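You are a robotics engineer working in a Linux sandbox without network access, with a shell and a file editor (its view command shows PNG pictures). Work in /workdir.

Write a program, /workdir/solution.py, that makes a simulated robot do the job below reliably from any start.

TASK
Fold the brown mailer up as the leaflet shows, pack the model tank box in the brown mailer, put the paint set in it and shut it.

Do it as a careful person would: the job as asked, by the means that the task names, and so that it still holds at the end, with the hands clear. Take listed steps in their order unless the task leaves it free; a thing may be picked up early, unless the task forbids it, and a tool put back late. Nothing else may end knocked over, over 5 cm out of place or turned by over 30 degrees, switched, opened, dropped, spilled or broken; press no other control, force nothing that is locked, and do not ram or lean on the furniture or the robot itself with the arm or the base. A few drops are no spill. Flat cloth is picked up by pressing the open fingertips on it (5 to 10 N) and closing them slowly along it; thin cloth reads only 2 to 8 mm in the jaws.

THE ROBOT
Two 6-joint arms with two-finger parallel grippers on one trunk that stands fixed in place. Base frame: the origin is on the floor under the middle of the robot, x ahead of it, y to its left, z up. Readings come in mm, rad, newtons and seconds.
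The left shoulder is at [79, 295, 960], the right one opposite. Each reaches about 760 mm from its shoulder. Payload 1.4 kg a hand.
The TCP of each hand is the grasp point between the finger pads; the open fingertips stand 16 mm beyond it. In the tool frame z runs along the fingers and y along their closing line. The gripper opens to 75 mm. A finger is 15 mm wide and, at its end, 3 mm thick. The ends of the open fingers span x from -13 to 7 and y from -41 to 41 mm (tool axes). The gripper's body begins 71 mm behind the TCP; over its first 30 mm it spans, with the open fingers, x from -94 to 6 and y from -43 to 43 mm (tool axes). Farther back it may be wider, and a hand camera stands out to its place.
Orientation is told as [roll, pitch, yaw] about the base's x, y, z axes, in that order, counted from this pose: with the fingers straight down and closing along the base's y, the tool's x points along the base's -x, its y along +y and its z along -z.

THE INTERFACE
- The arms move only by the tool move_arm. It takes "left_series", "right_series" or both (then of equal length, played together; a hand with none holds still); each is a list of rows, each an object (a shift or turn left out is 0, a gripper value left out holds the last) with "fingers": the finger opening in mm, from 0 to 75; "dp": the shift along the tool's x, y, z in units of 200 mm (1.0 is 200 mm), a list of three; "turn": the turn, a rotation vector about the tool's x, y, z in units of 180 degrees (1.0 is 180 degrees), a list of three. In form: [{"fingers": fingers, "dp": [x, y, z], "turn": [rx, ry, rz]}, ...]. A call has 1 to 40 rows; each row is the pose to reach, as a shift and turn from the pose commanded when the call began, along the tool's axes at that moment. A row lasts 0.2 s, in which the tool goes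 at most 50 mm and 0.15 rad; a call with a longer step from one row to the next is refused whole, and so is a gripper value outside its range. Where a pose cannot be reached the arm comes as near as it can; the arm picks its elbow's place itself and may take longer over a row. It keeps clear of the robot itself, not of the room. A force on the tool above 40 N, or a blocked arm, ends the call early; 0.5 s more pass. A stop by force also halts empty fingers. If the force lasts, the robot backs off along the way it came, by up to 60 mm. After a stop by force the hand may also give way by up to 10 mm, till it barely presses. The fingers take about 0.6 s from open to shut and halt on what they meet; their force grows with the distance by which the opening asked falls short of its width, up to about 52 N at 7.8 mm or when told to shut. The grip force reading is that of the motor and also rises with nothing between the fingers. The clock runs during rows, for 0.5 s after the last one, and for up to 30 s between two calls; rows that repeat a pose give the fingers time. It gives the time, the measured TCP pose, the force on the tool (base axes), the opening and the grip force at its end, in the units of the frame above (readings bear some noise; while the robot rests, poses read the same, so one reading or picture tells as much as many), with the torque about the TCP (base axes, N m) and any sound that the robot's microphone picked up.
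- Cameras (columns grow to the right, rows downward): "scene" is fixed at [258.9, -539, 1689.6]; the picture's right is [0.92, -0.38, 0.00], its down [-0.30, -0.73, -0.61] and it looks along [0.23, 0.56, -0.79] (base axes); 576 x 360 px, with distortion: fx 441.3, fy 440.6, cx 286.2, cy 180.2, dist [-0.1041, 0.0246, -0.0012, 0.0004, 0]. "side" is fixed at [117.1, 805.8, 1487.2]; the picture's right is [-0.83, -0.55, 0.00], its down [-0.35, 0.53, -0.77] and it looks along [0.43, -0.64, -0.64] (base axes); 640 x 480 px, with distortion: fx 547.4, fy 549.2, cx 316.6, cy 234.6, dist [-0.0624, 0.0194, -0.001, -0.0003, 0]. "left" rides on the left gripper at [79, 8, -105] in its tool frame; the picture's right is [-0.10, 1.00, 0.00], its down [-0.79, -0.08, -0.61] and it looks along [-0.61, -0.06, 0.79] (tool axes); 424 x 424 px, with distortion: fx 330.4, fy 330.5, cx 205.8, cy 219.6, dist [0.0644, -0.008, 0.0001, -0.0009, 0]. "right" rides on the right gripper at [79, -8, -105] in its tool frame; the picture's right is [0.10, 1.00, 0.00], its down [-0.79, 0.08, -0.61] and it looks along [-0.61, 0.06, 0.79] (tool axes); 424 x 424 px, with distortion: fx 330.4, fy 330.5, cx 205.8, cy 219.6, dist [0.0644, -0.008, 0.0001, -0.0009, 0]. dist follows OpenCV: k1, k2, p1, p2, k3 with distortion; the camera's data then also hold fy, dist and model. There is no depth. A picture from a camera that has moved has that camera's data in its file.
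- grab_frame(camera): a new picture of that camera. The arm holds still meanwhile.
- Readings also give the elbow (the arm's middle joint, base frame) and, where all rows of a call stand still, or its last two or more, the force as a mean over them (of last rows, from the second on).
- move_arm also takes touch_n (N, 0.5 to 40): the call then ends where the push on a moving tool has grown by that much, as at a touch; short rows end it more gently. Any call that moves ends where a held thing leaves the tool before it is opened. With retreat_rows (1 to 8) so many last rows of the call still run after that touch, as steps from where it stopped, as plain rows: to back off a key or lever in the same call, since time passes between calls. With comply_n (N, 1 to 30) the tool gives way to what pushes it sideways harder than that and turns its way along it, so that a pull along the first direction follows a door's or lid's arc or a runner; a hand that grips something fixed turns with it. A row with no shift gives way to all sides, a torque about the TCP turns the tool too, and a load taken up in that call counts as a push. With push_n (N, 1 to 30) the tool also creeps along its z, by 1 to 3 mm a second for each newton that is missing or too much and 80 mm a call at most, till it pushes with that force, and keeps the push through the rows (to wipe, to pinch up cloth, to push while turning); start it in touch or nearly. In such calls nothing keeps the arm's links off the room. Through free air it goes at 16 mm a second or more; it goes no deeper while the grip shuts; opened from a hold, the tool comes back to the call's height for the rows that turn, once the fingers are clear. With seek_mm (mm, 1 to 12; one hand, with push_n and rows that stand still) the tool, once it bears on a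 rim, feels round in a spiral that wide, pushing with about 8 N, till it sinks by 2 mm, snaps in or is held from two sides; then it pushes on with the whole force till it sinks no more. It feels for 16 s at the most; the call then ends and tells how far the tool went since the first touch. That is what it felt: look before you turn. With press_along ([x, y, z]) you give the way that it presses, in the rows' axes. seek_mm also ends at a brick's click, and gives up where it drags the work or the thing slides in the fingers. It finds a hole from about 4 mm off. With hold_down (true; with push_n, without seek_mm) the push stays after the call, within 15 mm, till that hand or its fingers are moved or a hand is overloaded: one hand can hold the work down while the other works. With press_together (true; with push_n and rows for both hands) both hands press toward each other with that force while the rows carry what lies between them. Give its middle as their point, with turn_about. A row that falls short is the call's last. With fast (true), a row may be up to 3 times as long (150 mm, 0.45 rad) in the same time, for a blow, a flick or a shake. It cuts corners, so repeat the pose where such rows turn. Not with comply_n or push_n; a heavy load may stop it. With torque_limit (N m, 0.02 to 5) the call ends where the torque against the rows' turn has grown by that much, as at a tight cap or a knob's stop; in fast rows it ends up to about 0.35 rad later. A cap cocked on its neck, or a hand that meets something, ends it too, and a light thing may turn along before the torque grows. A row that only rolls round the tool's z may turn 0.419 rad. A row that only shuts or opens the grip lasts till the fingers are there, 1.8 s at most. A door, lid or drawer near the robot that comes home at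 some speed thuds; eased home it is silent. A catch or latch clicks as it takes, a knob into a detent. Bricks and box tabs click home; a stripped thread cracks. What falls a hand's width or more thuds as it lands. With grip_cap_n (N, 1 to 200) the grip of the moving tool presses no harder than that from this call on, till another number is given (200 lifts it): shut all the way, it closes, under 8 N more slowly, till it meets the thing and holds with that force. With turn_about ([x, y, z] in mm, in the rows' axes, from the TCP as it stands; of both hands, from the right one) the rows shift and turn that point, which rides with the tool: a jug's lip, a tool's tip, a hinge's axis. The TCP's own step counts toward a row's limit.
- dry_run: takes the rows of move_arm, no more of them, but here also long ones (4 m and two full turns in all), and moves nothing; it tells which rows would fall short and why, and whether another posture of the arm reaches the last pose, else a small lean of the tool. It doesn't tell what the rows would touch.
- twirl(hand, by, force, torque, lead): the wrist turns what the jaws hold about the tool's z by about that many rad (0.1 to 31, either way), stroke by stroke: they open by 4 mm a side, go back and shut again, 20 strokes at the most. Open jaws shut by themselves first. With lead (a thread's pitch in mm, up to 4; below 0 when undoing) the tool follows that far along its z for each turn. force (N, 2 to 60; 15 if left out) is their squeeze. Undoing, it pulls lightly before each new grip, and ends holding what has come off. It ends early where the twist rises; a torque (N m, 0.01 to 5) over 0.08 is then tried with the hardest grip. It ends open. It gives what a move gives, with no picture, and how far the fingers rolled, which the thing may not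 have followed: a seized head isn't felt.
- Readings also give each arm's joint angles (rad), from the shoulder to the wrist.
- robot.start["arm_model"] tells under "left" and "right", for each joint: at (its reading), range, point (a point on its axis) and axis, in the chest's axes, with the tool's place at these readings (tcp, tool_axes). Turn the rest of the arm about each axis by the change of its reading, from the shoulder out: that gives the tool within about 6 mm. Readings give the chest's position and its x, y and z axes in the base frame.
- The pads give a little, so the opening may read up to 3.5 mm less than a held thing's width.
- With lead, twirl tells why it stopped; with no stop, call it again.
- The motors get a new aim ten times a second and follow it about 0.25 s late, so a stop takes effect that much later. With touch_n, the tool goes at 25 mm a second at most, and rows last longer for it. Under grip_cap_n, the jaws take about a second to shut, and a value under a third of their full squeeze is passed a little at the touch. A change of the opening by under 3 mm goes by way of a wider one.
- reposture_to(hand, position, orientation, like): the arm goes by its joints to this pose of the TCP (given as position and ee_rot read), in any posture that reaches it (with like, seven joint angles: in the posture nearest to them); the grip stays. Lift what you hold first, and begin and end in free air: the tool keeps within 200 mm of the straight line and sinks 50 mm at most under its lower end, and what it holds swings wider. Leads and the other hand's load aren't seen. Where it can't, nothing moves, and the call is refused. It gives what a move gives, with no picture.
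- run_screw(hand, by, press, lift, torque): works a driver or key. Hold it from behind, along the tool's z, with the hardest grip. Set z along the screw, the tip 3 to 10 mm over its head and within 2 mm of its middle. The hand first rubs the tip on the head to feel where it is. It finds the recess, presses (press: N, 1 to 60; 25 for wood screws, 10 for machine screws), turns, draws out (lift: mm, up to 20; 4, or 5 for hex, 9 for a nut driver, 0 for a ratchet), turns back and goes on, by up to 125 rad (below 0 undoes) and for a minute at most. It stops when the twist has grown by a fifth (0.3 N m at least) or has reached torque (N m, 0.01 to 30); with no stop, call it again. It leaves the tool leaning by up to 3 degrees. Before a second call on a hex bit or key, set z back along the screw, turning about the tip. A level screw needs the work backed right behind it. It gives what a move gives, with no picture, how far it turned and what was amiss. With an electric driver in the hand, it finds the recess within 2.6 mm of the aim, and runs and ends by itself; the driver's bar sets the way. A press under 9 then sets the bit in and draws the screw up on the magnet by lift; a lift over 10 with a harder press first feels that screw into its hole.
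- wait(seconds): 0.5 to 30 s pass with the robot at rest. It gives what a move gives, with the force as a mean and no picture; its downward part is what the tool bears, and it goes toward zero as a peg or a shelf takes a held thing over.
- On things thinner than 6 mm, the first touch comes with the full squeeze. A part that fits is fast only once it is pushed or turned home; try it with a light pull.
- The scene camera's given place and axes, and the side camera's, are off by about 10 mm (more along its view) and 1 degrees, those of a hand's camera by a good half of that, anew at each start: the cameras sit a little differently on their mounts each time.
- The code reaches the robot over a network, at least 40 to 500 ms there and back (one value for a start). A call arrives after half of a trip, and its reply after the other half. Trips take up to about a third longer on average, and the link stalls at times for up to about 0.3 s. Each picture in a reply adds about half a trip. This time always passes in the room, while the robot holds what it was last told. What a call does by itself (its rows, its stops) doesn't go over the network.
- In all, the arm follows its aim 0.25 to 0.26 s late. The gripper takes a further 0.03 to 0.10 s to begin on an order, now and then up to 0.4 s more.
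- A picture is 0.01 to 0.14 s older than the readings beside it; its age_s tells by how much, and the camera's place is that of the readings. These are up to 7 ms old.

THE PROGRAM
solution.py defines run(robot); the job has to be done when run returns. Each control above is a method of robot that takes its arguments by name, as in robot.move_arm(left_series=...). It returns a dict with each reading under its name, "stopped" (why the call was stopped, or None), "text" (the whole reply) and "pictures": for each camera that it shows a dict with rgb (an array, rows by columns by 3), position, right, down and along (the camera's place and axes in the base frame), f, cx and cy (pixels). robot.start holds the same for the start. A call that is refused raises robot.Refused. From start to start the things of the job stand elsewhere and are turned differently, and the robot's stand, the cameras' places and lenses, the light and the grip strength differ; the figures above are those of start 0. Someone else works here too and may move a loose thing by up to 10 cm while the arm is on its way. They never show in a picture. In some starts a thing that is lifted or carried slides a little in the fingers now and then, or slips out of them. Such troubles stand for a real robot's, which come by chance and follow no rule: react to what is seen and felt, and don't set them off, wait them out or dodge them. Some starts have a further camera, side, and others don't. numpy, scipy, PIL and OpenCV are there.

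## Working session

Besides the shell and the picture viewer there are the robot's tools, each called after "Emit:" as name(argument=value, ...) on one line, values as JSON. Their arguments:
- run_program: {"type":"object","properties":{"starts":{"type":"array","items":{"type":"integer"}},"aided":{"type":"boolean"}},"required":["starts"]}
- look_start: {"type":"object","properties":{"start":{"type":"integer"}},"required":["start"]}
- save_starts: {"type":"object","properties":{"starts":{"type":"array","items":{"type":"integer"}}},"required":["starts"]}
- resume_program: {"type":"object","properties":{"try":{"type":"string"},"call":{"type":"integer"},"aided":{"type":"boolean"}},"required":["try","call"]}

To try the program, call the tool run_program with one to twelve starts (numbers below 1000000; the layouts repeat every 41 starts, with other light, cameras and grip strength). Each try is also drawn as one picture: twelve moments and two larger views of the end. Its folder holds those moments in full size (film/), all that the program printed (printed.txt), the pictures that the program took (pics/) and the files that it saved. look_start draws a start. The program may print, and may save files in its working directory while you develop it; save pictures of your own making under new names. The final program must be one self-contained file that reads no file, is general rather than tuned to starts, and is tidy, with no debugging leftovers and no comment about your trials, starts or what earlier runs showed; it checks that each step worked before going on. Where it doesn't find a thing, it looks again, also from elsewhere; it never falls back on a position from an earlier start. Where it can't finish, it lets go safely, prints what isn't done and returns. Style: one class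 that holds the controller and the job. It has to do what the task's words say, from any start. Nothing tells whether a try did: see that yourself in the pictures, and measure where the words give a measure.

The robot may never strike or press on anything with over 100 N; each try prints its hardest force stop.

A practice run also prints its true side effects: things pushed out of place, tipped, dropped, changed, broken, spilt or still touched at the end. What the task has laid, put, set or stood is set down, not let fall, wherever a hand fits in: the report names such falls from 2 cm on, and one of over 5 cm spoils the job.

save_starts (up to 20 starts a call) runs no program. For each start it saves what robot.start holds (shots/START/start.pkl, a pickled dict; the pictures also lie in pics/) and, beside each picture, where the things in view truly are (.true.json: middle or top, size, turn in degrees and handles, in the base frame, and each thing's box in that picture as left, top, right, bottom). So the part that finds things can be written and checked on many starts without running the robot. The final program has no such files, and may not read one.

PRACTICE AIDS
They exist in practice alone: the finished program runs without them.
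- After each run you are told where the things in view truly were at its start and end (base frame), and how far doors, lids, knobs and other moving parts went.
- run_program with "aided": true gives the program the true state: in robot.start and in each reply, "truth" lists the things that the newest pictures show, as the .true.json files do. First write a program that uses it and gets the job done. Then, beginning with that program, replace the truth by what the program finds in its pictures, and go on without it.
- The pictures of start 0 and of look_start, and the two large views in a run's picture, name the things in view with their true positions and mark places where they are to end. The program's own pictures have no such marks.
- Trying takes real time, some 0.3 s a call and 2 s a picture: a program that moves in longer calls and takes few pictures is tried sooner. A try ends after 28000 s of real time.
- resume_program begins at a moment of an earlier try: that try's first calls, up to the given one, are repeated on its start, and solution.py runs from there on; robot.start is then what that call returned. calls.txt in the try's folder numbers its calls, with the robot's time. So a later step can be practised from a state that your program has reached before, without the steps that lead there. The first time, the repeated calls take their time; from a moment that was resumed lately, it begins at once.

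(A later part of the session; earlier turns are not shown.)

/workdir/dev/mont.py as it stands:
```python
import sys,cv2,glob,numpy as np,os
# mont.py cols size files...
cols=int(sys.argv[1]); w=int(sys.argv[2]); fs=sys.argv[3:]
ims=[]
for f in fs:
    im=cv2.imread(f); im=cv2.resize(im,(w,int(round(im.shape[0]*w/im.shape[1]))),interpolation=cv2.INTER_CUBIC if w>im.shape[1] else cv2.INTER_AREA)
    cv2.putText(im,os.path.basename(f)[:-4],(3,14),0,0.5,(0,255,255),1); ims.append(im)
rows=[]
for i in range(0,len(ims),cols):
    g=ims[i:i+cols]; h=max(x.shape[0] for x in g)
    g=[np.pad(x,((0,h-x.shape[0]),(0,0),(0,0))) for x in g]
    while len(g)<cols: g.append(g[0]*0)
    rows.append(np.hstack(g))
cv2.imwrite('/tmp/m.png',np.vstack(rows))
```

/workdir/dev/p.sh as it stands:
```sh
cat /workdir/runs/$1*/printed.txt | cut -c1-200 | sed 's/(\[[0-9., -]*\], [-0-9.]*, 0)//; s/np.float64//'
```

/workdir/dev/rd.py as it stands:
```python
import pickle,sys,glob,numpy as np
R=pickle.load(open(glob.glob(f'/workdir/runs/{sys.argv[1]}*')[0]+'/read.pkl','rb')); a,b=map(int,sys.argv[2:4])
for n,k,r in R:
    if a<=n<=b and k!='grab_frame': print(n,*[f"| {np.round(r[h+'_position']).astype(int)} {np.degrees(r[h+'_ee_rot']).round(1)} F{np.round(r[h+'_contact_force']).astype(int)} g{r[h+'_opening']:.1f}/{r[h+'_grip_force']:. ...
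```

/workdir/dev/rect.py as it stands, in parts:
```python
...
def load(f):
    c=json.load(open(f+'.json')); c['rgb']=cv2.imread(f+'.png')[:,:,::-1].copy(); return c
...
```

View /tmp/m.png

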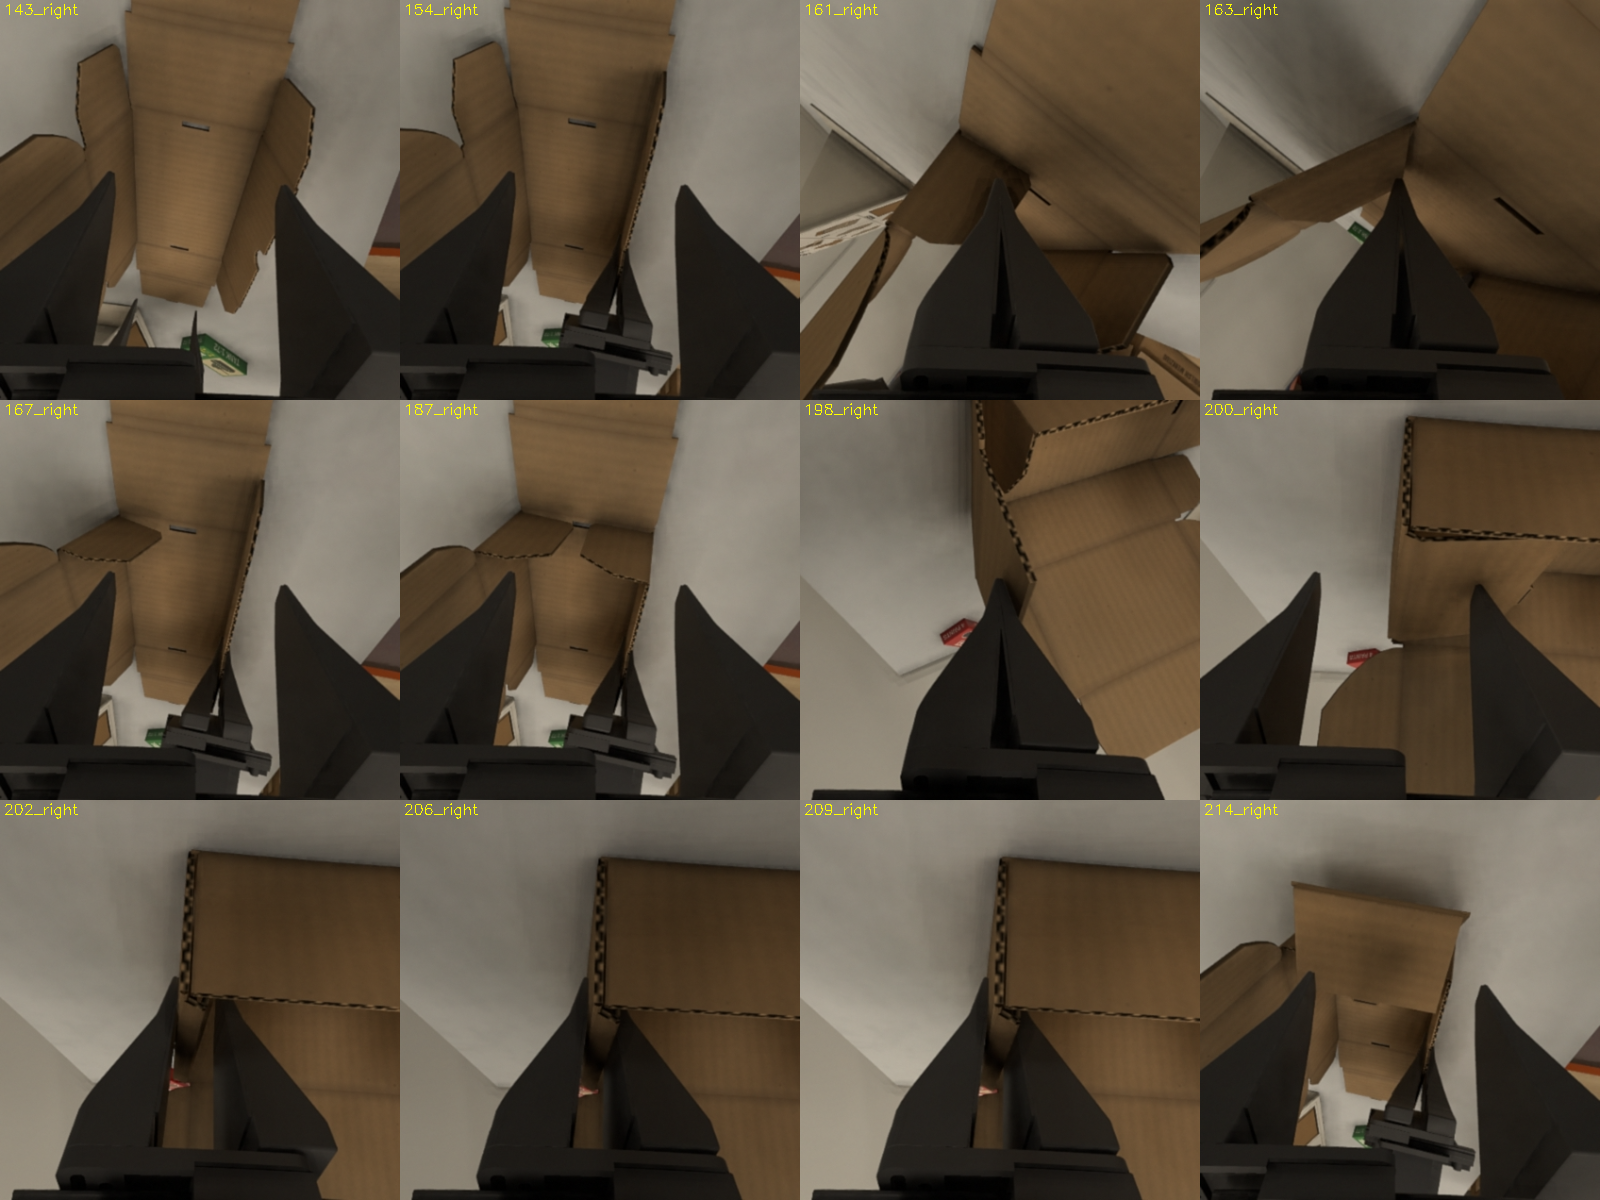

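```bash
cd /workdir; sh dev/p.sh 054 | tail -40; sh dev/p.sh 052 | tail -20; sh dev/p.sh 049 | head -40; grep -n "def back_over" -A32 dev/common_old2.py; python dev/rd.py 062_start6 133 137
```

```text
[241 t336]   front=87.2 lfe=-27.2 li=5.4 lw=11.3 rfe=-27.2
     hold left tip [49.9  3.   2.6] miss [ 1.9 -2.  -1.8] rot [-0.1 -0.5  0. ] F [ 2.1 -2.1 11. ] op 54.1 0.0
     before right tip [-12.6  59.9   5.1] miss [-0.6 -0.1  0.1] rot [-0.1 -0.1 -0. ] F [ 1.  -0.2  2.1] op 45.6 0.0
      right tip [-11.   30.3  15.2] miss [ 1.   4.3 -6.8] rot [ 0.6 -0.8 -0.5] F [ 2.6  1.6 -2. ] op 45.7 0.9
[248 t347]   front=87.2 lfe=-27.2 li=5.4 lw=11.3 rw=26.3
     firm right tip [-10.   27.2  18.4] miss [ 2.   3.2 -5.6] rot [ 0.7 -0.4 -0.2] F [4.7 0.5 2.4] op 10.4 0.6
[251 t350] f  front=87.2 back=1.8 lfe=-27.2 li=5.4 lw=11.3 rw=28.2
[254 t354] up  front=87.2 back=35.6 lid=6.6 lfe=-27.2 li=5.5 lw=11.3 rw=42.4
      right tip [101.  125.2  96.5] miss [-0.2 -2.3 -5.6] rot [-1.3  0.  -0.2] F [-1.3  5.3 -5.9] op 2.5 14.0
  TXT 255 the left forearm leant on something, up to 4 N
[256 t357] up ([398.0, -14.0, 755.0], -101.0, 3) front=87.2 back=69.5 lid=9.6 lfe=-27.2 lo=2.6 li=5.5 lw=11.3 rw=45.7
      right tip [104.2  40.3 126.9] miss [4.7 4.6 1.5] rot [-0.2  0.8 -2.7] F [ 0.1  5.6 -1.7] op 4.5 17.3
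[258 t360] down  front=87.2 back=31.6 lid=4.2 tuck=-1.2 lfe=-27.2 lo=0.8 li=5.5 lw=11.3 rw=31.4
[261 t362] free  front=87.2 back=30.8 lid=0.8 lfe=-27.2 lo=0.8 li=5.5 lw=11.3 rw=23.0
     hold left tip [179.4  -1.    3. ] miss [ 1.4 -1.  -1.1] rot [-0.1 -0.3  0.2] F [0.  0.7 8.6] op 74.8 0.1
[266 t370] held  lid=0.8 tuck=-1.2 lfe=-27.2 lt=-2.7 li=2.7 lw=11.3 ri=12.3 rw=23.0
== checkpoint b1 call 266
[269 t376] behind  back=31.7 lid=0.8 tuck=-1.2 lfe=-27.2 lt=-2.8 li=2.6 lw=11.3 rw=26.4
[271 t379] 85 ([399.0, -13.0, 762.0], -100.0, 4) back=77.5 lid=3.9 tuck=-1.1 lfe=-27.2 lt=-1.3 li=4.7 lw=11.3 rw=23.1
      right tip [ 63.5  16.8 111.3] miss [ 1.5  4.4 -0.5] rot [ 1.   0.  -0.4] F [ 1.2  5.6 -2.2] op 0.0 40.0
[273 t381] (107, 88, 58, 1.6)  back=102.1 lid=3.9 tuck=-1.0 lfe=-27.2 lt=-2.7 li=2.5 lw=11.3 rw=22.9
      right tip [ 61.8 -23.2  88.9] miss [-0.2  1.1  2.8] rot [0.8 0.6 0.2] F [-0.5  3.9 -0.4] op 0.0 39.9
[275 t383] (128, 56, 42, 3)  back=131.6 lid=1.6 lfe=-27.2 lt=-2.8 li=2.6 rfe=-27.2 rw=22.9
      right tip [ 61.3 -45.1  48.1] miss [ -0.7 -11.8   1.6] rot [-2.2  0.7  0.9] F [ 1.  -2.2  4.6] op 0.0 40.2
[277 t384] (144, 50, 35, 8)  front=87.1 back=140.0 lid=1.6 lbe=-5.4 lt=-2.8 li=2.6 rfe=-27.2 rbe=-5.3 rw=22.9
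      right tip [ 61.8 -51.8  40.5] miss [ -0.2 -12.2   8.4] rot [-3.9  1.8  0.3] F [ 4.8  2.  12.9] op 0.0 39.9
[279 t385] (148, 50, 35, 10)  front=87.1 back=144.1 lid=1.6 lbe=-13.4 lt=-2.8 li=2.6 rfe=-27.2 rbe=-13.4 rw=22.9
      right tip [ 61.6 -54.9  37. ] miss [ -0.4 -13.3   7.7] rot [-4.1  1.5  0.1] F [ 5.1  5.2 18.1] op 0.0 40.2
[281 t386] (152, 50, 35, 12)  front=86.8 back=147.1 lid=1.0 lbe=-21.6 lt=-2.8 li=2.6 rfe=-27.2 rbe=-21.6 rw=22.4
      right tip [ 62.1 -57.3  34.2] miss [  0.1 -13.9   7.9] rot [-4.1  1.8  0.1] F [ 5.1  3.7 19. ] op 0.0 39.4
[283 t387] ff 14.5  front=83.3 back=149.5 lid=-1.4 lbe=-28.2 lt=-2.8 li=2.6 rfe=-27.2 rbe=-28.2 rw=20.6
      right tip [ 63.  -61.3  30.9] miss [  1.  -17.8   4.6] rot [-4.8  1.5  0.2] F [ 3.9  3.3 19.8] op 0.0 40.2
[285 t389] ff 17.0  front=78.2 back=151.7 lid=-2.6 lbe=-36.8 lt=-2.8 li=2.6 rfe=-27.2 rbe=-36.8 rw=19.5
      right tip [ 64.1 -63.5  27.7] miss [  2.1 -20.1   1.4] rot [-5.1  1.4  0.2] F [ 3.6  3.8 21.9] op 0.0 40.0
[287 t394] free  lid=-0.8 lfe=-27.2 lbe=-18.0 lt=-2.8 li=2.7 lw=11.3 rbe=-18.0 ri=12.3 rw=19.3
== checkpoint b2 call 287
real s 153
[280 t379]   front=84.7 lfe=-27.2 li=5.5 rfe=89.5 ro=89.9 rt=69.1 ri=111.0
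     cap4 right tip [-11.  -13.1  27.4] miss [ 1.  -3.2 -0.6] rot [-0.6 -0.2  0.2] F [ 1.2  1.6 -1. ] op 9.1 6.0
[281 t381]   front=84.7 lfe=-27.2 li=5.5 rfe=89.5 ro=90.0 rt=69.1 ri=110.9
     z22 right tip [-10.6 -12.8  26.6] miss [ 1.4 -2.8  4.6] rot [-0.5 -0.3  0.3] F [0.4 0.2 4.2] op 9.4 6.2
[282 t382]   front=84.7 lfe=-27.2 li=5.5 rfe=89.5 ro=89.9 rt=71.9 ri=108.2
     z14 right tip [-11.1 -13.   26.2] miss [ 0.9 -3.  12.2] rot [-0.6 -0.1  0.3] F [-0.5  0.1  8. ] op 9.4 6.4
[283 t384]   front=84.7 lfe=-27.2 li=5.5 rfe=89.5 ro=89.8 rt=75.4 ri=104.8
  TXT 284 heard: click
     z6 right tip [-10.7 -12.6  24.6] miss [ 1.3 -2.6 18.6] rot [-0.5 -0.2  0.4] F [ 0.8  2.  10.6] op 9.5 5.9
[284 t385]   front=84.7 lfe=-27.2 li=5.5 rfe=89.4 ro=89.6 rt=80.4 ri=99.9
[287 t388] open  front=84.7 lfe=-27.2 li=5.5 rfe=89.4 ro=89.5 rt=79.9 ri=99.3
     top 0 right tip [-0.3 -5.  67.1] miss [-0.3 -0.5  2.1] rot [-0.1  0.2 -0.1] F [-1.1 -0.2 -0.4] op 0.1 36.7
[290 t394]   front=84.7 lfe=-27.2 li=5.5 rfe=89.4 ro=89.5 rt=79.9 ri=99.3
     top 8 right tip [ 0.9 -4.  64.7] miss [ 0.9  0.5 -0.3] rot [ 0.2  0.2 -0.1] F [-1.5 -0.4  7.9] op 0.1 36.0
[291 t395]   front=84.7 lfe=-27.2 li=5.5 rfe=89.4 ro=89.6 rt=80.0 ri=99.3
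     top 16 right tip [ 1.2 -3.4 63.2] miss [ 1.2  1.1 -1.8] rot [ 0.3  0.2 -0.1] F [-0.5 -0.4 16.2] op 0.1 36.5
[292 t396]   front=84.7 lfe=-27.2 li=5.5 rfe=89.4 ro=89.5 rt=85.6 ri=93.7
[294 t398] up  front=84.7 lfe=-27.2 li=5.5 lw=11.3 rfe=89.4 ro=89.5 rt=85.6 ri=93.7
== checkpoint p2 call 294
real s 37
resync right [ 0.8  1.5 -0.9]
[224 t312]   front=81.4 lfe=-5.6 li=5.4 rfe=-5.6
     hold left tip [59.3 27.   2.7] miss [ 1.3 -3.  -2.1] rot [-0.2 -0.2  0.1] F [-1.1 -0.5  8.3] op 24.0 0.0
     130 right tip [ 35.7 -34.2  39.1] miss [-0.3 -3.2 -1.6] rot [-0.6  0.3 -0.3] F [1.4 4.4 1.3] op 45.1 0.5
[232 t324]   front=132.6 lfe=-5.6 li=5.4 lw=11.3 rfe=-5.6
     144 right tip [ 35.4 -40.9  33.4] miss [-0.6 -1.4  1.3] rot [-0.4  0.2 -0.1] F [0.3 4.4 7.4] op 45.2 1.0
[233 t325]   front=142.0 lfe=-14.8 li=5.4 lw=11.3 rfe=-14.8
     148 right tip [ 36.3 -42.5  30.3] miss [ 0.3 -0.9  1.1] rot [-0.2  0.   0.1] F [ 1.3  6.9 12.1] op 45.2 0.9
[234 t326]   front=144.9 lfe=-22.1 li=5.4 lw=11.3 rfe=-22.1
     152 right tip [ 36.2 -44.4  27.9] miss [ 0.2 -0.9  1.6] rot [-0.3 -0.  -0.1] F [ 3.1  9.3 15.4] op 45.1 1.0
[235 t327]   front=148.2 lfe=-30.3 li=5.4 lw=11.3 rfe=-30.3
     ff 15.3 right tip [ 36.2 -46.3  24.5] miss [ 0.2 -2.9 -1.8] rot [-0.3  0.  -0.2] F [ 0.9  8.3 14.5] op 45.2 1.6
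[236 t328]   front=152.9 lfe=-47.8 li=5.4 lw=11.3 rfe=-47.8
[238 t331] free  front=87.5 lfe=-28.7 li=5.4 lw=11.3 rfe=-28.7
== checkpoint o2 call 238
[243 t339] ear 30  front=90.0 lfe=-28.7 li=5.4 lw=11.3 rfe=29.3 ri=12.2
      right tip [118.5 -52.6  22.7] miss [ 0.5  0.2 -1.7] rot [ 0.  -0.4  0.1] F [ 0.8 -1.7  2.2] op 31.4 0.1
[244 t341] ear 70  front=91.5 lfe=-28.7 li=5.4 rfe=72.4 ri=12.2
      right tip [ 98.9 -41.1  24. ] miss [ 0.1 -1.4 -1.2] rot [-0.  -0.1  0.1] F [ 2.9 -2.   1.3] op 45.8 0.0
[245 t343] ear 125  front=82.2 lfe=-28.7 li=5.4 rfe=132.4 ri=12.2
      right tip [ 61.1 -40.5  24.2] miss [-0.5 -2.7 -1.3] rot [-0.5 -0.1  0. ] F [ 2.2 -1.2  1. ] op 35.6 0.1
[246 t345] pinched  front=84.8 lfe=-28.7 li=5.4 lw=11.3 rfe=162.6 ri=12.2
      right tip [ 55.5 -48.5  24.9] miss [ 1.2  3.  -0. ] rot [ 0.6 -0.2 -0.7] F [-0.7  1.9 -0.3] op 13.6 0.7
[248 t347] free  front=85.3 lfe=-28.7 li=5.4 lw=11.3 rfe=82.6 ri=12.2
== checkpoint e1 call 248
     before right tip [ -9.2 136.6   6.8] miss [ 0.8 -0.3 -0.7] rot [ 0.1 -0.1  0. ] F [-0.  -0.8 -2.5] op 0.0 0.0
     under right tip [ -8.8 115.4   6.7] miss [ 1.2  0.5 -0.8] rot [ 0.2 -0.2 -0.3] F [-1.7  2.3 -1.3] op 0.0 0.2
[253 t356] under  front=85.3 lfe=-28.7 li=5.5 lw=11.3 rt=1.7 ri=16.0
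     (15, 6, (17.6)) right tip [ -9.4 101.7  39.3] miss [ 0.6  0.6 -0.7] rot [-0.  -0.3 -0.3] F [-1.6  2.5 -2. ] op 0.0 0.0
[255 t357]   front=85.3 lfe=-28.7 li=5.5 rfe=82.6 ro=8.7 rt=7.2 ri=25.7
     (40, 11, (22.6)) right tip [-8.5 66.  84.4] miss [ 1.5  1.6 -1.5] rot [ 0.3 -0.4 -0.3] F [ 0.6  2.3 -3.6] op 0.0 0.0
[257 t359]   front=85.3 lfe=-28.7 li=5.5 rfe=82.6 ro=35.3 rt=10.1 ri=29.5
     (65, 16, (27.6)) right tip [ -9.4  16.2 103.4] miss [ 0.6  1.3 -0.4] rot [0.3 0.2 0.3] F [3.2 2.8 0.4] op 0.0 0.1
[259 t361]   front=84.4 lfe=-28.7 li=5.5 rfe=84.9 ro=64.8 rt=10.1 ri=29.9
     (86, 22, (33.6)) right tip [ -9.6 -25.9  95.9] miss [ 0.4  3.9 -0.2] rot [ 0.8  0.1 -0.3] F [2.4 3.3 1.2] op 0.0 0.0
[261 t363]   front=84.1 lfe=-28.7 li=5.5 rfe=90.6 ro=90.5 rt=11.3 ri=30.6
     (88, 40, 38) right tip [-10.1 -44.5  81.6] miss [-0.1 -2.1  2.2] rot [-0.3  0.4  0.4] F [-3.6 -2.9  2.2] op 69.5 0.0
[263 t364]   front=83.9 lfe=-28.7 li=5.5 rfe=95.2 ro=90.8 rt=33.5 ri=40.3
     (88, 55, 45) right tip [ -9.5 -47.7  65.3] miss [ 0.5 -2.7  3.1] rot [-0.5  0.1 -0. ] F [0.3 0.6 3.3] op 69.6 1.0
[265 t365]   front=83.9 lfe=-28.7 li=5.5 rfe=89.5 ro=90.0 rt=50.6 ri=44.0
204:def back_over(d,A,end=153):
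205-    C=d.crease('back',-SIDE[A]*Y); R=lambda p:d.tilted(-90,(V,p)); at=(7,0,15); b0=d.fold('back')
206-    S=lambda b,r,p,f=0,a=62,off=1.5:d.spot(C,flap(a,r,b,off),R(p),0,at,f*nrm(b))
207-    lo=lambda b,f=0,off=0,a=62:S(b,111,62,f,a,2+8*max(0,polar(b)[0])+off)
208-    d.travel(**{A:lo(b0,0,14,147)._replace(pose=frame(position=30*Z)@lo(b0,0,14,147).pose)}); d.move(pace=15,**{A:[lo(b0,0,10,102),lo(b0,0,14)]}); d.st('behind',A)
209-    d.move(pace=15,**{A:[lo(b,min(1,(b-b0)/20)) for b in np.linspace(b0,85,5)]}); d.st('85','side'); d.tip(A,at,'',C)
210-    for rows in (((96,100,62,1.3),(107,88,58,1.6)),((118,72,50,2.2),(128,56,42,3)),((137,50,38,4.5),(144,50,35,8)),((148,50,35,10),),((152,50,35,12),)):
211-        d.move(pace=10,**{A:[S(*r) for r in rows]}); d.st(str(rows[-1]),'side'); d.tip(A,at,'',C)
212-    f=12
213-    for k in range(3):
214-        if MOCK or d.T()['back wall']['now']>end-1.5: break
215-        f+=2.5; d.move(pace=10,**{A:S(152,50,35,f)}); d.st(f'ff {f}','side'); d.tip(A,at,'',C)
216-    d.move(pace=10,**{A:[S(*r) for r in((146,50,35,6),(138,52,38,2.5),(125,58,45,1.5),(110,66,54,.8),(95,72,62,0),(80,75,62,0))]+[S(80,85,62,0,150,10)]}); d.st('free','side')
217-def nudge_front(d,h,to=112):
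218-    C=d.crease('front',-SIDE[h]*Y); R=d.tilted(0,(V,40),(U,-8)); at=(3,0,15); w=d.fold('front')
219-    S=lambda th,off,f=0,dz=0:d.spot(C,flap(55,48,th,off)+[0,0,dz],R,0,at,f*nrm(th))
220-    d.travel(**{h:S(w,16,0,35)}); d.move(pace=12,**{h:S(w,14)})
221-    d.move(pace=10,**{h:[S(w,3),S(95,3,1),S(to,3,1.8)]}); d.st('nudged',h); d.tip(h,at,'',C)
222-    d.move(pace=10,**{h:[S(95,3,.5),S(82,8),S(82,8,0,35)]}); d.st('free',h)
223-def flatten(d,h,to=-22):
224-    C=d.crease(h+' wing',-Z); R=d.tilted(0,(V,42),(U,14)); at=(3,0,15); w=d.fold(h+' wing'); B=d.side(h); k=h[0]+'w'
225-    P=lambda phi,off:face(d,B,h+' wing',120,168,3+off,**{k:phi})
226-    S=lambda phi,off,f=0,dp=(0,0,0):d.spot(B,P(phi,off)[0]+dp,R,0,at,-f*P(phi,off)[1])
227-    d.travel(**{h:S(w,16,0,(20,-10,25))}); d.move(pace=12,**{h:S(w,14)})
228-    d.move(pace=8,**{h:[S(w,2),S(to/2,2,.7),S(to,-3,1)]}); d.st('pushed',h); d.tip(h,at)
229-    d.move(pace=12,**{h:[S(0,12),S(0,12,0,(30,-15,10))]}); d.st('free',h)
230-def ear3(d,h,which,z=15,e=40,last=2.4):
231-    B=d.side(h); name=f'{h} {which} ear'; k=short(name); w=-1 if which=='front' else 1; e0=d.fold(name); at=(3,0,15)
232-    def R(x):
233-        y,p,l=[np.interp(x,(0,25,50,90),c) for c in((-35,-10,10,12),(51,49,47,46),(0,8,20,26))]
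234-        return d.tilted(y,(V,p),(U,l)) if w>0 else d.tilted(0,(V,45),(U,4-6*np.clip((x-80)/60,0,1)))
235-    def S(x,f=0,off=0,dp=(0,0,0)):
236-        p,n=face(d,B,name,85+np.interp(x,(20,60),(43,e)),w*(50+z),-off-2-3*abs(polar(x)[1]),**{k:x}); p[2]=z
133 | [400 143 768] [  -2.   -40.8 -101.2] F[2 0 9] g74.8/0 | [ 348 -103  804] [ 40.4   5.7 -12.3] F[-2 -5 10] g0.3/40
135 | [400 143 768] [  -2.   -40.8 -101.2] F[1 0 9] g74.8/0 | [ 338 -103  792] [ 37.2   8.9 -12.5] F[  3 -10  28] g0.3/40
137 | [400 143 768] [  -2.   -40.8 -101.2] F[ 0  0 10] g74.8/0 | [ 377 -110  820] [ 54.4   1.3 -13.3] F[ 1 -1  1] g0.3/40
```

```bash
cd /workdir; python dev/mont.py 4 400 /tmp/p/{130,132,134,136}_right.png; ls runs/062_start6 runs/062_start6/film
```

```text
runs/062_start6:
calls.txt
film
film.png
log.pkl
pics
printed.txt
read.pkl
saves.pkl
solution.py

runs/062_start6/film:
00_0s.png
01_29s.png
02_55s.png
03_72s.png
04_96s.png
05_121s.png
06_154s.png
07_194s.png
08_249s.png
09_298s.png
10_374s.png
11_444s.png
```

View /tmp/m.png

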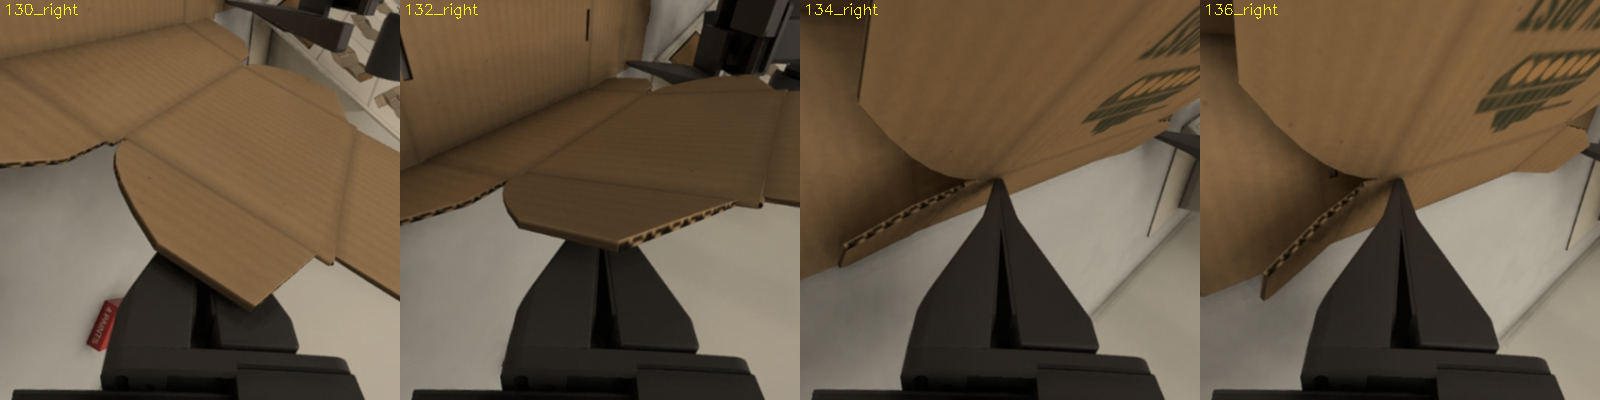

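```bash
cd /workdir; ls runs | tail -30 | tr '\n' ' '; sh dev/p.sh 055 | head -70; python - <<'E'
import pickle
for r in ('062_start6','062_start32'):
    log,_=pickle.load(open(f'/workdir/runs/{r}/log.pkl','rb'))
    print(r,[(e['n'],t['now']) for e in log for t in e['truth'] if t['name'].endswith('back wall') and e['n']>110])
print([t for t in log[-1]['truth']][:4])
E
```

```text
036_start6 037_start6 038_start6 039_start6 040_start6 041_start6 042_start6 043_start6 044_start6 045_start6 046_start6 047_start6 048_start6 049_start6 050_start6 051_start6 052_start6 053_start6 054_start6 055_start6 056_start6 057_start6 058_start6 059_start32 059_start6 060_start32 061_start32 062_start20 062_start32 062_start6 [291 t403] nudged  front=109.1 back=84.7 lfe=-27.2 lbe=-14.7 lt=-2.7 li=2.9 rfe=-27.2 rbe=-14.7 rw=20.2
      right tip [ 56.1 -15.5  45.2] miss [ 1.1 -0.3 -1.9] rot [ 0.2 -0.2 -0.1] F [ 0.3  4.  -0.2] op 0.1 40.3
[293 t405] free  front=87.3 lfe=-27.2 lbe=-14.7 lt=-2.7 li=2.9 lw=11.3 rfe=-27.2 rw=20.2
     hold right tip [46.4 -3.   7. ] miss [-1.6  1.  -0. ] rot [0.4 0.9 0.2] F [-1.5  1.3  7.6] op 44.0 0.0
[299 t416] held  front=79.4 back=82.6 lfe=-27.2 lbe=-14.7 rfe=-27.2 rbe=-14.7 ri=12.3 rw=20.2
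[303 t423] pushed  front=79.4 back=66.3 lid=-0.9 tuck=-1.0 lbe=-14.0 lw=8.8 rfe=-27.1 rbe=-14.0 ri=12.3 rw=20.2
      left tip [114.6  85.8 116. ] miss [-1.7  1.6  1.4] rot [0.7 0.1 0.1] F [ 0.4 -7.7 -1.2] op 0.0 0.0
[305 t425] free  front=79.4 back=66.6 lid=-0.9 lbe=-14.0 lt=-1.3 lw=8.9 rfe=-27.1 rbe=-14.0 ri=12.3 rw=20.2
== checkpoint f call 305
  TXT 306 the left forearm leant on something, up to 11 N
  TXT 307 the left forearm leant on something, up to 15 N
  TXT 308 the left forearm leant on something, up to 15 N
  TXT 309 the left forearm leant on something, up to 20 N
  TXT 310 the left forearm leant on something, up to 19 N
     ear 35 left tip [124.5  41.8  17.5] miss [2.2 3.1 2.5] rot [ 0.1  0.5 -0.7] F [2.4 5.5 0. ] op 0.0 0.1
[311 t436]   front=77.5 back=96.5 lbe=3.8 lt=-1.2 li=4.8 lw=39.7 rfe=-27.1 rbe=-14.0 rw=20.2
  TXT 312 the right forearm leant on something, up to 4 N
     ear 95 left tip [116.7  46.7  28.8] miss [28.7 27.  13.8] rot [ 4.6 -2.4 -4.8] F [10.3  3.1  3.3] op 0.0 0.0
[313 t438]   front=77.0 back=97.0 lbe=20.5 li=4.8 lw=71.2 rfe=-27.1 rbe=-14.0 rw=20.2
     ear 150 left tip [84.3 73.9 36.3] miss [31.4 39.3 21.3] rot [ 7.4 -2.6 -5.3] F [10.3 -0.9  4.8] op 0.0 0.1
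[315 t440]   front=77.0 back=94.4 lbe=31.4 li=4.9 lw=108.4 rfe=-27.1 rbe=-14.0 rw=20.2
     ear 165 left tip [79.4 83.  36.6] miss [31.9 39.4 21.6] rot [ 7.2 -2.6 -5.9] F [ 9.5 -0.7  4.1] op 0.0 0.2
[317 t441]   front=77.0 back=93.1 lbe=31.1 li=4.9 lw=112.1 rfe=-27.1 rbe=-14.0 rw=20.2
     ear last left tip [72.2 90.  38.1] miss [26.8 39.8 23.1] rot [ 7.3 -2.1 -5.1] F [6.3 0.3 3. ] op 0.0 0.0
[319 t443]   front=77.0 back=90.1 lbe=13.4 li=4.9 lw=121.9 rfe=-27.1 rbe=-14.0 rw=20.2
[321 t446] free  front=76.2 back=85.1 lbe=12.1 li=5.0 lw=64.6 rfe=-27.1 rbe=-14.0 rw=18.5
     ear 35 left tip [119.5 -36.4  16.9] miss [-2.8 -0.8  1.9] rot [0.3 0.7 0.6] F [ 0.8 -4.   0.9] op 0.0 0.1
[326 t453]   front=76.3 back=84.9 lfe=49.4 lbe=11.3 li=5.0 rfe=-26.5 rbe=-14.0 rw=18.5
     ear 95 left tip [ 87.1 -19.5  13.9] miss [-0.9 -4.  -1. ] rot [-0.5  0.1  0.2] F [ 1.8 -2.1  0. ] op 0.0 0.1
[328 t455]   front=76.3 back=84.4 lfe=101.0 lbe=11.3 li=5.0 lw=64.5 rfe=-26.5 rbe=-14.0
     ear 150 left tip [ 52.6 -37.8  12.2] miss [-0.2 -6.7 -2.8] rot [-1.3 -0.1  0.5] F [ 0.3  6.1 -2.5] op 0.0 0.0
[330 t457]   front=76.3 back=82.1 lfe=158.9 lbe=11.3 lw=64.6 rfe=-26.5 rbe=-14.0 rw=18.5
     ear 165 left tip [ 49.8 -46.7  11. ] miss [ 2.3 -6.1 -4. ] rot [-1.3 -0.6 -0.1] F [ 0.6  3.8 -1.7] op 0.0 0.0
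[332 t458]   front=76.3 back=82.1 lfe=172.0 lbe=11.3 rfe=-26.5 rbe=-14.0 ri=12.3 rw=18.5
     ear last left tip [ 49.2 -48.5  12.3] miss [ 3.7 -0.8 -2.7] rot [ 0.3 -0.7 -0.4] F [ 1.4  4.4 -1.6] op 0.0 0.0
[334 t459]   front=76.1 back=82.0 lfe=172.0 lbe=11.3 rfe=-26.7 rbe=-14.0 ri=12.3 rw=18.5
[336 t463] free  front=76.1 back=80.9 lfe=95.0 lbe=11.3 li=5.0 lw=62.4 rfe=-26.6 rbe=-14.0
== checkpoint e call 336
real s 146
062_start6 [(112, 45.7), (114, 74.8), (116, 39.4), (119, 33.0), (122, 33.0), (128, 36.1), (130, 70.0), (132, 98.9), (134, 139.4), (136, 146.9), (138, 108.1), (154, 74.5), (157, 74.5), (161, 92.5), (163, 66.4), (165, 66.6), (167, 66.6), (170, 66.6), (174, 66.6), (176, 66.6), (178, 66.6), (180, 66.6), (183, 92.7), (185, 78.4), (187, 78.3), (190, 76.9), (194, 76.3), (196, 76.1), (198, 76.1), (200, 76.3), (202, 77.1), (204, 77.6), (206, 78.1), (209, 78.7), (214, 78.2), (231, 71.6), (234, 71.6), (240, 55.7), (244, 61.0), (247, 61.0), (250, 61.0), (252, 61.0), (254, 61.0), (256, 61.0), (259, 61.2), (263, 61.2), (265, 61.2), (271, 61.4), (274, 61.6), (276, 61.7), (279, 62.0)]
062_start32 [(113, 32.2), (119, 35.2), (121, 68.1), (123, 95.3), (125, 138.8), (127, 146.1), (129, 105.6), (147, 74.6), (150, 74.6), (153, 83.6), (155, 64.2), (157, 64.3), (159, 64.3), (162, 64.3), (166, 64.3), (168, 64.3), (170, 64.3), (172, 64.3), (175, 92.7), (177, 77.4), (179, 77.4), (182, 76.2), (186, 76.0), (188, 75.7), (190, 75.7), (192, 75.9), (195, 77.0), (198, 77.6), (200, 77.9), (203, 78.4), (208, 76.7), (226, 69.5), (229, 69.5), (235, 53.6), (239, 57.9), (242, 57.9), (246, 57.9), (248, 57.9), (250, 57.9), (252, 57.9), (255, 58.3), (259, 58.3), (261, 58.9), (263, 59.0), (265, 59.0), (267, 59.0), (269, 59.2), (271, 59.4), (274, 59.4), (279, 59.4)]
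[{'name': 'brown mailer', 'centre': [376.0, -33.0, 751.0], 'size': [176.0, 103.0, 3.0], 'yaw': -93.0, 'tilt': 0, 'foot_top_z': [750.0, 753.0]}, {'name': 'model tank box', 'centre': [440.0, 268.0, 760.0], 'size': [125.0, 54.0, 21.0], 'yaw': -35.0, 'tilt': 0, 'foot_top_z': [750.0, 771.0]}, {'name': 'brown mailer inside', 'top': [380.0, -33.0, 753.0], 'size': [132.0, 76.0], 'yaw': -93.0}, {'name': 'paint set', 'centre': [568.0, -231.0, 758.0], 'size': [100.0, 44.0, 17.0], 'yaw': -57.0, 'tilt': 0, 'foot_top_z': [750.0, 767.0]}]
```

```bash
cd /workdir; python dev/rd.py 062_start32 203 230 right; sed -n 205,228p runs/062_start32/calls.txt | cut -c1-200; python dev/rd.py 062_start6 209 232 right
```

```text
204 | [ 365 -101  780] [  0.7 -24.   -2.9] F[-2 -1  7] g10.0/5
205 | [ 365 -100  773] [  1.1 -24.   -2.9] F[1 0 2] g27.6/0
206 | [ 360 -102  850] [  0.6 -22.7  -2.8] F[ 0  0 -2] g27.4/0
207 | [ 351 -140  875] [ -7.5 -10.6  88.5] F[ 1  1 -1] g74.9/0
209 | [ 351 -140  875] [ -7.5 -10.6  88.5] F[ 0  1 -1] g74.9/0
210 | [ 351 -140  875] [ -7.6 -10.6  88.5] F[0 0 0] g74.9/0
211 | [ 351 -140  875] [ -7.6 -10.6  88.5] F[ 0  2 -1] g74.9/0
212 | [ 351 -140  875] [ -7.6 -10.6  88.5] F[ 0  1 -1] g74.9/0
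213 | [ 351 -140  875] [ -7.6 -10.6  88.5] F[0 1 0] g74.9/0
214 | [306 -62 866] [  3.3 -33.1  84.8] F[ 1  1 -1] g51.9/0
215 | [304 -61 805] [  3.5 -33.   84.7] F[ 1 -1  2] g51.9/0
216 | [305 -59 804] [  3.1 -33.4  84.9] F[-3  0  0] g51.9/0
217 | [304 -60 806] [  3.5 -33.1  84.7] F[-1  0 -2] g51.9/0
218 | [303 -60 790] [  3.2 -33.3  85. ] F[0 0 1] g51.9/0
219 | [328 -59 792] [  2.1 -33.9  85.8] F[-2 -1  0] g2.8/13
220 | [329 -59 795] [  2.3 -33.9  85.6] F[ 0  2 -1] g2.8/13
221 | [327 -56 797] [  2.  -34.   86.8] F[2 0 0] g2.8/13
222 | [323 -56 795] [  2.2 -33.7  87.4] F[0 0 2] g2.8/13
223 | [323 -58 794] [  2.8 -33.8  86.8] F[-2 -1  1] g2.8/13
224 | [322 -59 791] [  3.1 -33.4  86.4] F[-2  0 11] g2.8/13
225 | [322 -59 791] [  3.2 -33.5  86.4] F[-2  0 11] g2.8/13
227 | [322 -59 791] [  3.3 -33.7  86.3] F[-1  0 11] g2.8/13
228 | [322 -59 791] [  3.3 -33.7  86.3] F[-2 -1 10] g2.8/13
230 | [322 -59 791] [  3.3 -33.7  86.3] F[-2 -2 11] g2.8/13
205 308.8 s move_arm
206 311.1 s move_arm
207 314.8 s move_arm
208 314.9 s grab_frame
209 315.9 s move_arm
210 317.3 s move_arm
211 319.6 s move_arm
212 322.1 s move_arm
213 322.9 s reposture_to
214 324.5 s move_arm
215 326.0 s move_arm
216 326.9 s move_arm
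217 327.7 s move_arm
218 328.9 s move_arm
219 337.1 s move_arm
220 337.9 s move_arm
221 338.7 s move_arm
222 339.4 s move_arm
223 340.2 s move_arm
224 341.2 s move_arm
225 343.3 s move_arm
226 343.4 s grab_frame
227 347.9 s move_arm
228 349.3 s move_arm
210 | [ 360 -112  791] [ -0.5 -23.4   0. ] F[-4 -3 20] g8.5/30
211 | [ 357 -112  770] [ -0.5 -22.6  -0.3] F[0 1 2] g28.5/0
212 | [ 355 -111  850] [ -0.1 -22.   -0.8] F[ 0  2 -1] g28.5/0
213 | [ 350 -147  875] [ -8.  -10.7  90.7] F[ 3  2 -1] g74.9/0
215 | [ 350 -147  875] [ -8.  -10.6  90.7] F[1 2 0] g74.9/0
216 | [ 350 -147  875] [ -8.  -10.6  90.7] F[2 1 0] g74.9/0
217 | [ 350 -148  875] [ -8.  -10.6  90.6] F[ 1  1 -1] g74.9/0
218 | [ 350 -148  875] [ -8.  -10.6  90.6] F[ 1  2 -1] g74.9/0
219 | [306 -66 867] [  2.3 -33.1  88. ] F[2 0 0] g51.9/0
220 | [304 -66 803] [  2.2 -33.3  87.8] F[1 1 1] g51.9/0
221 | [303 -68 801] [  2.7 -33.   87.4] F[-2  0  0] g51.9/0
222 | [307 -64 807] [  2.2 -33.3  88.4] F[-3 -2  0] g51.9/0
223 | [305 -66 788] [  2.2 -33.3  88.1] F[0 0 1] g51.9/0
224 | [329 -64 792] [  1.6 -33.8  88.5] F[-2  1  2] g2.1/51
225 | [330 -63 795] [  1.3 -34.   88.8] F[ 1  1 -1] g2.1/52
226 | [323 -64 796] [  1.1 -33.9  89.9] F[ 5  1 -1] g2.1/52
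227 | [322 -63 794] [  1.9 -33.8  89.3] F[-1 -1  1] g2.1/52
228 | [321 -64 792] [  1.8 -33.7  89.6] F[-2 -1  2] g2.1/52
229 | [321 -64 790] [  1.7 -33.6  89.8] F[ 1  0 12] g2.1/52
230 | [321 -64 790] [  1.7 -33.6  89.8] F[ 0 -1 12] g2.1/52
232 | [321 -64 790] [  1.6 -33.7  89.8] F[ 0  0 11] g2.1/52
```

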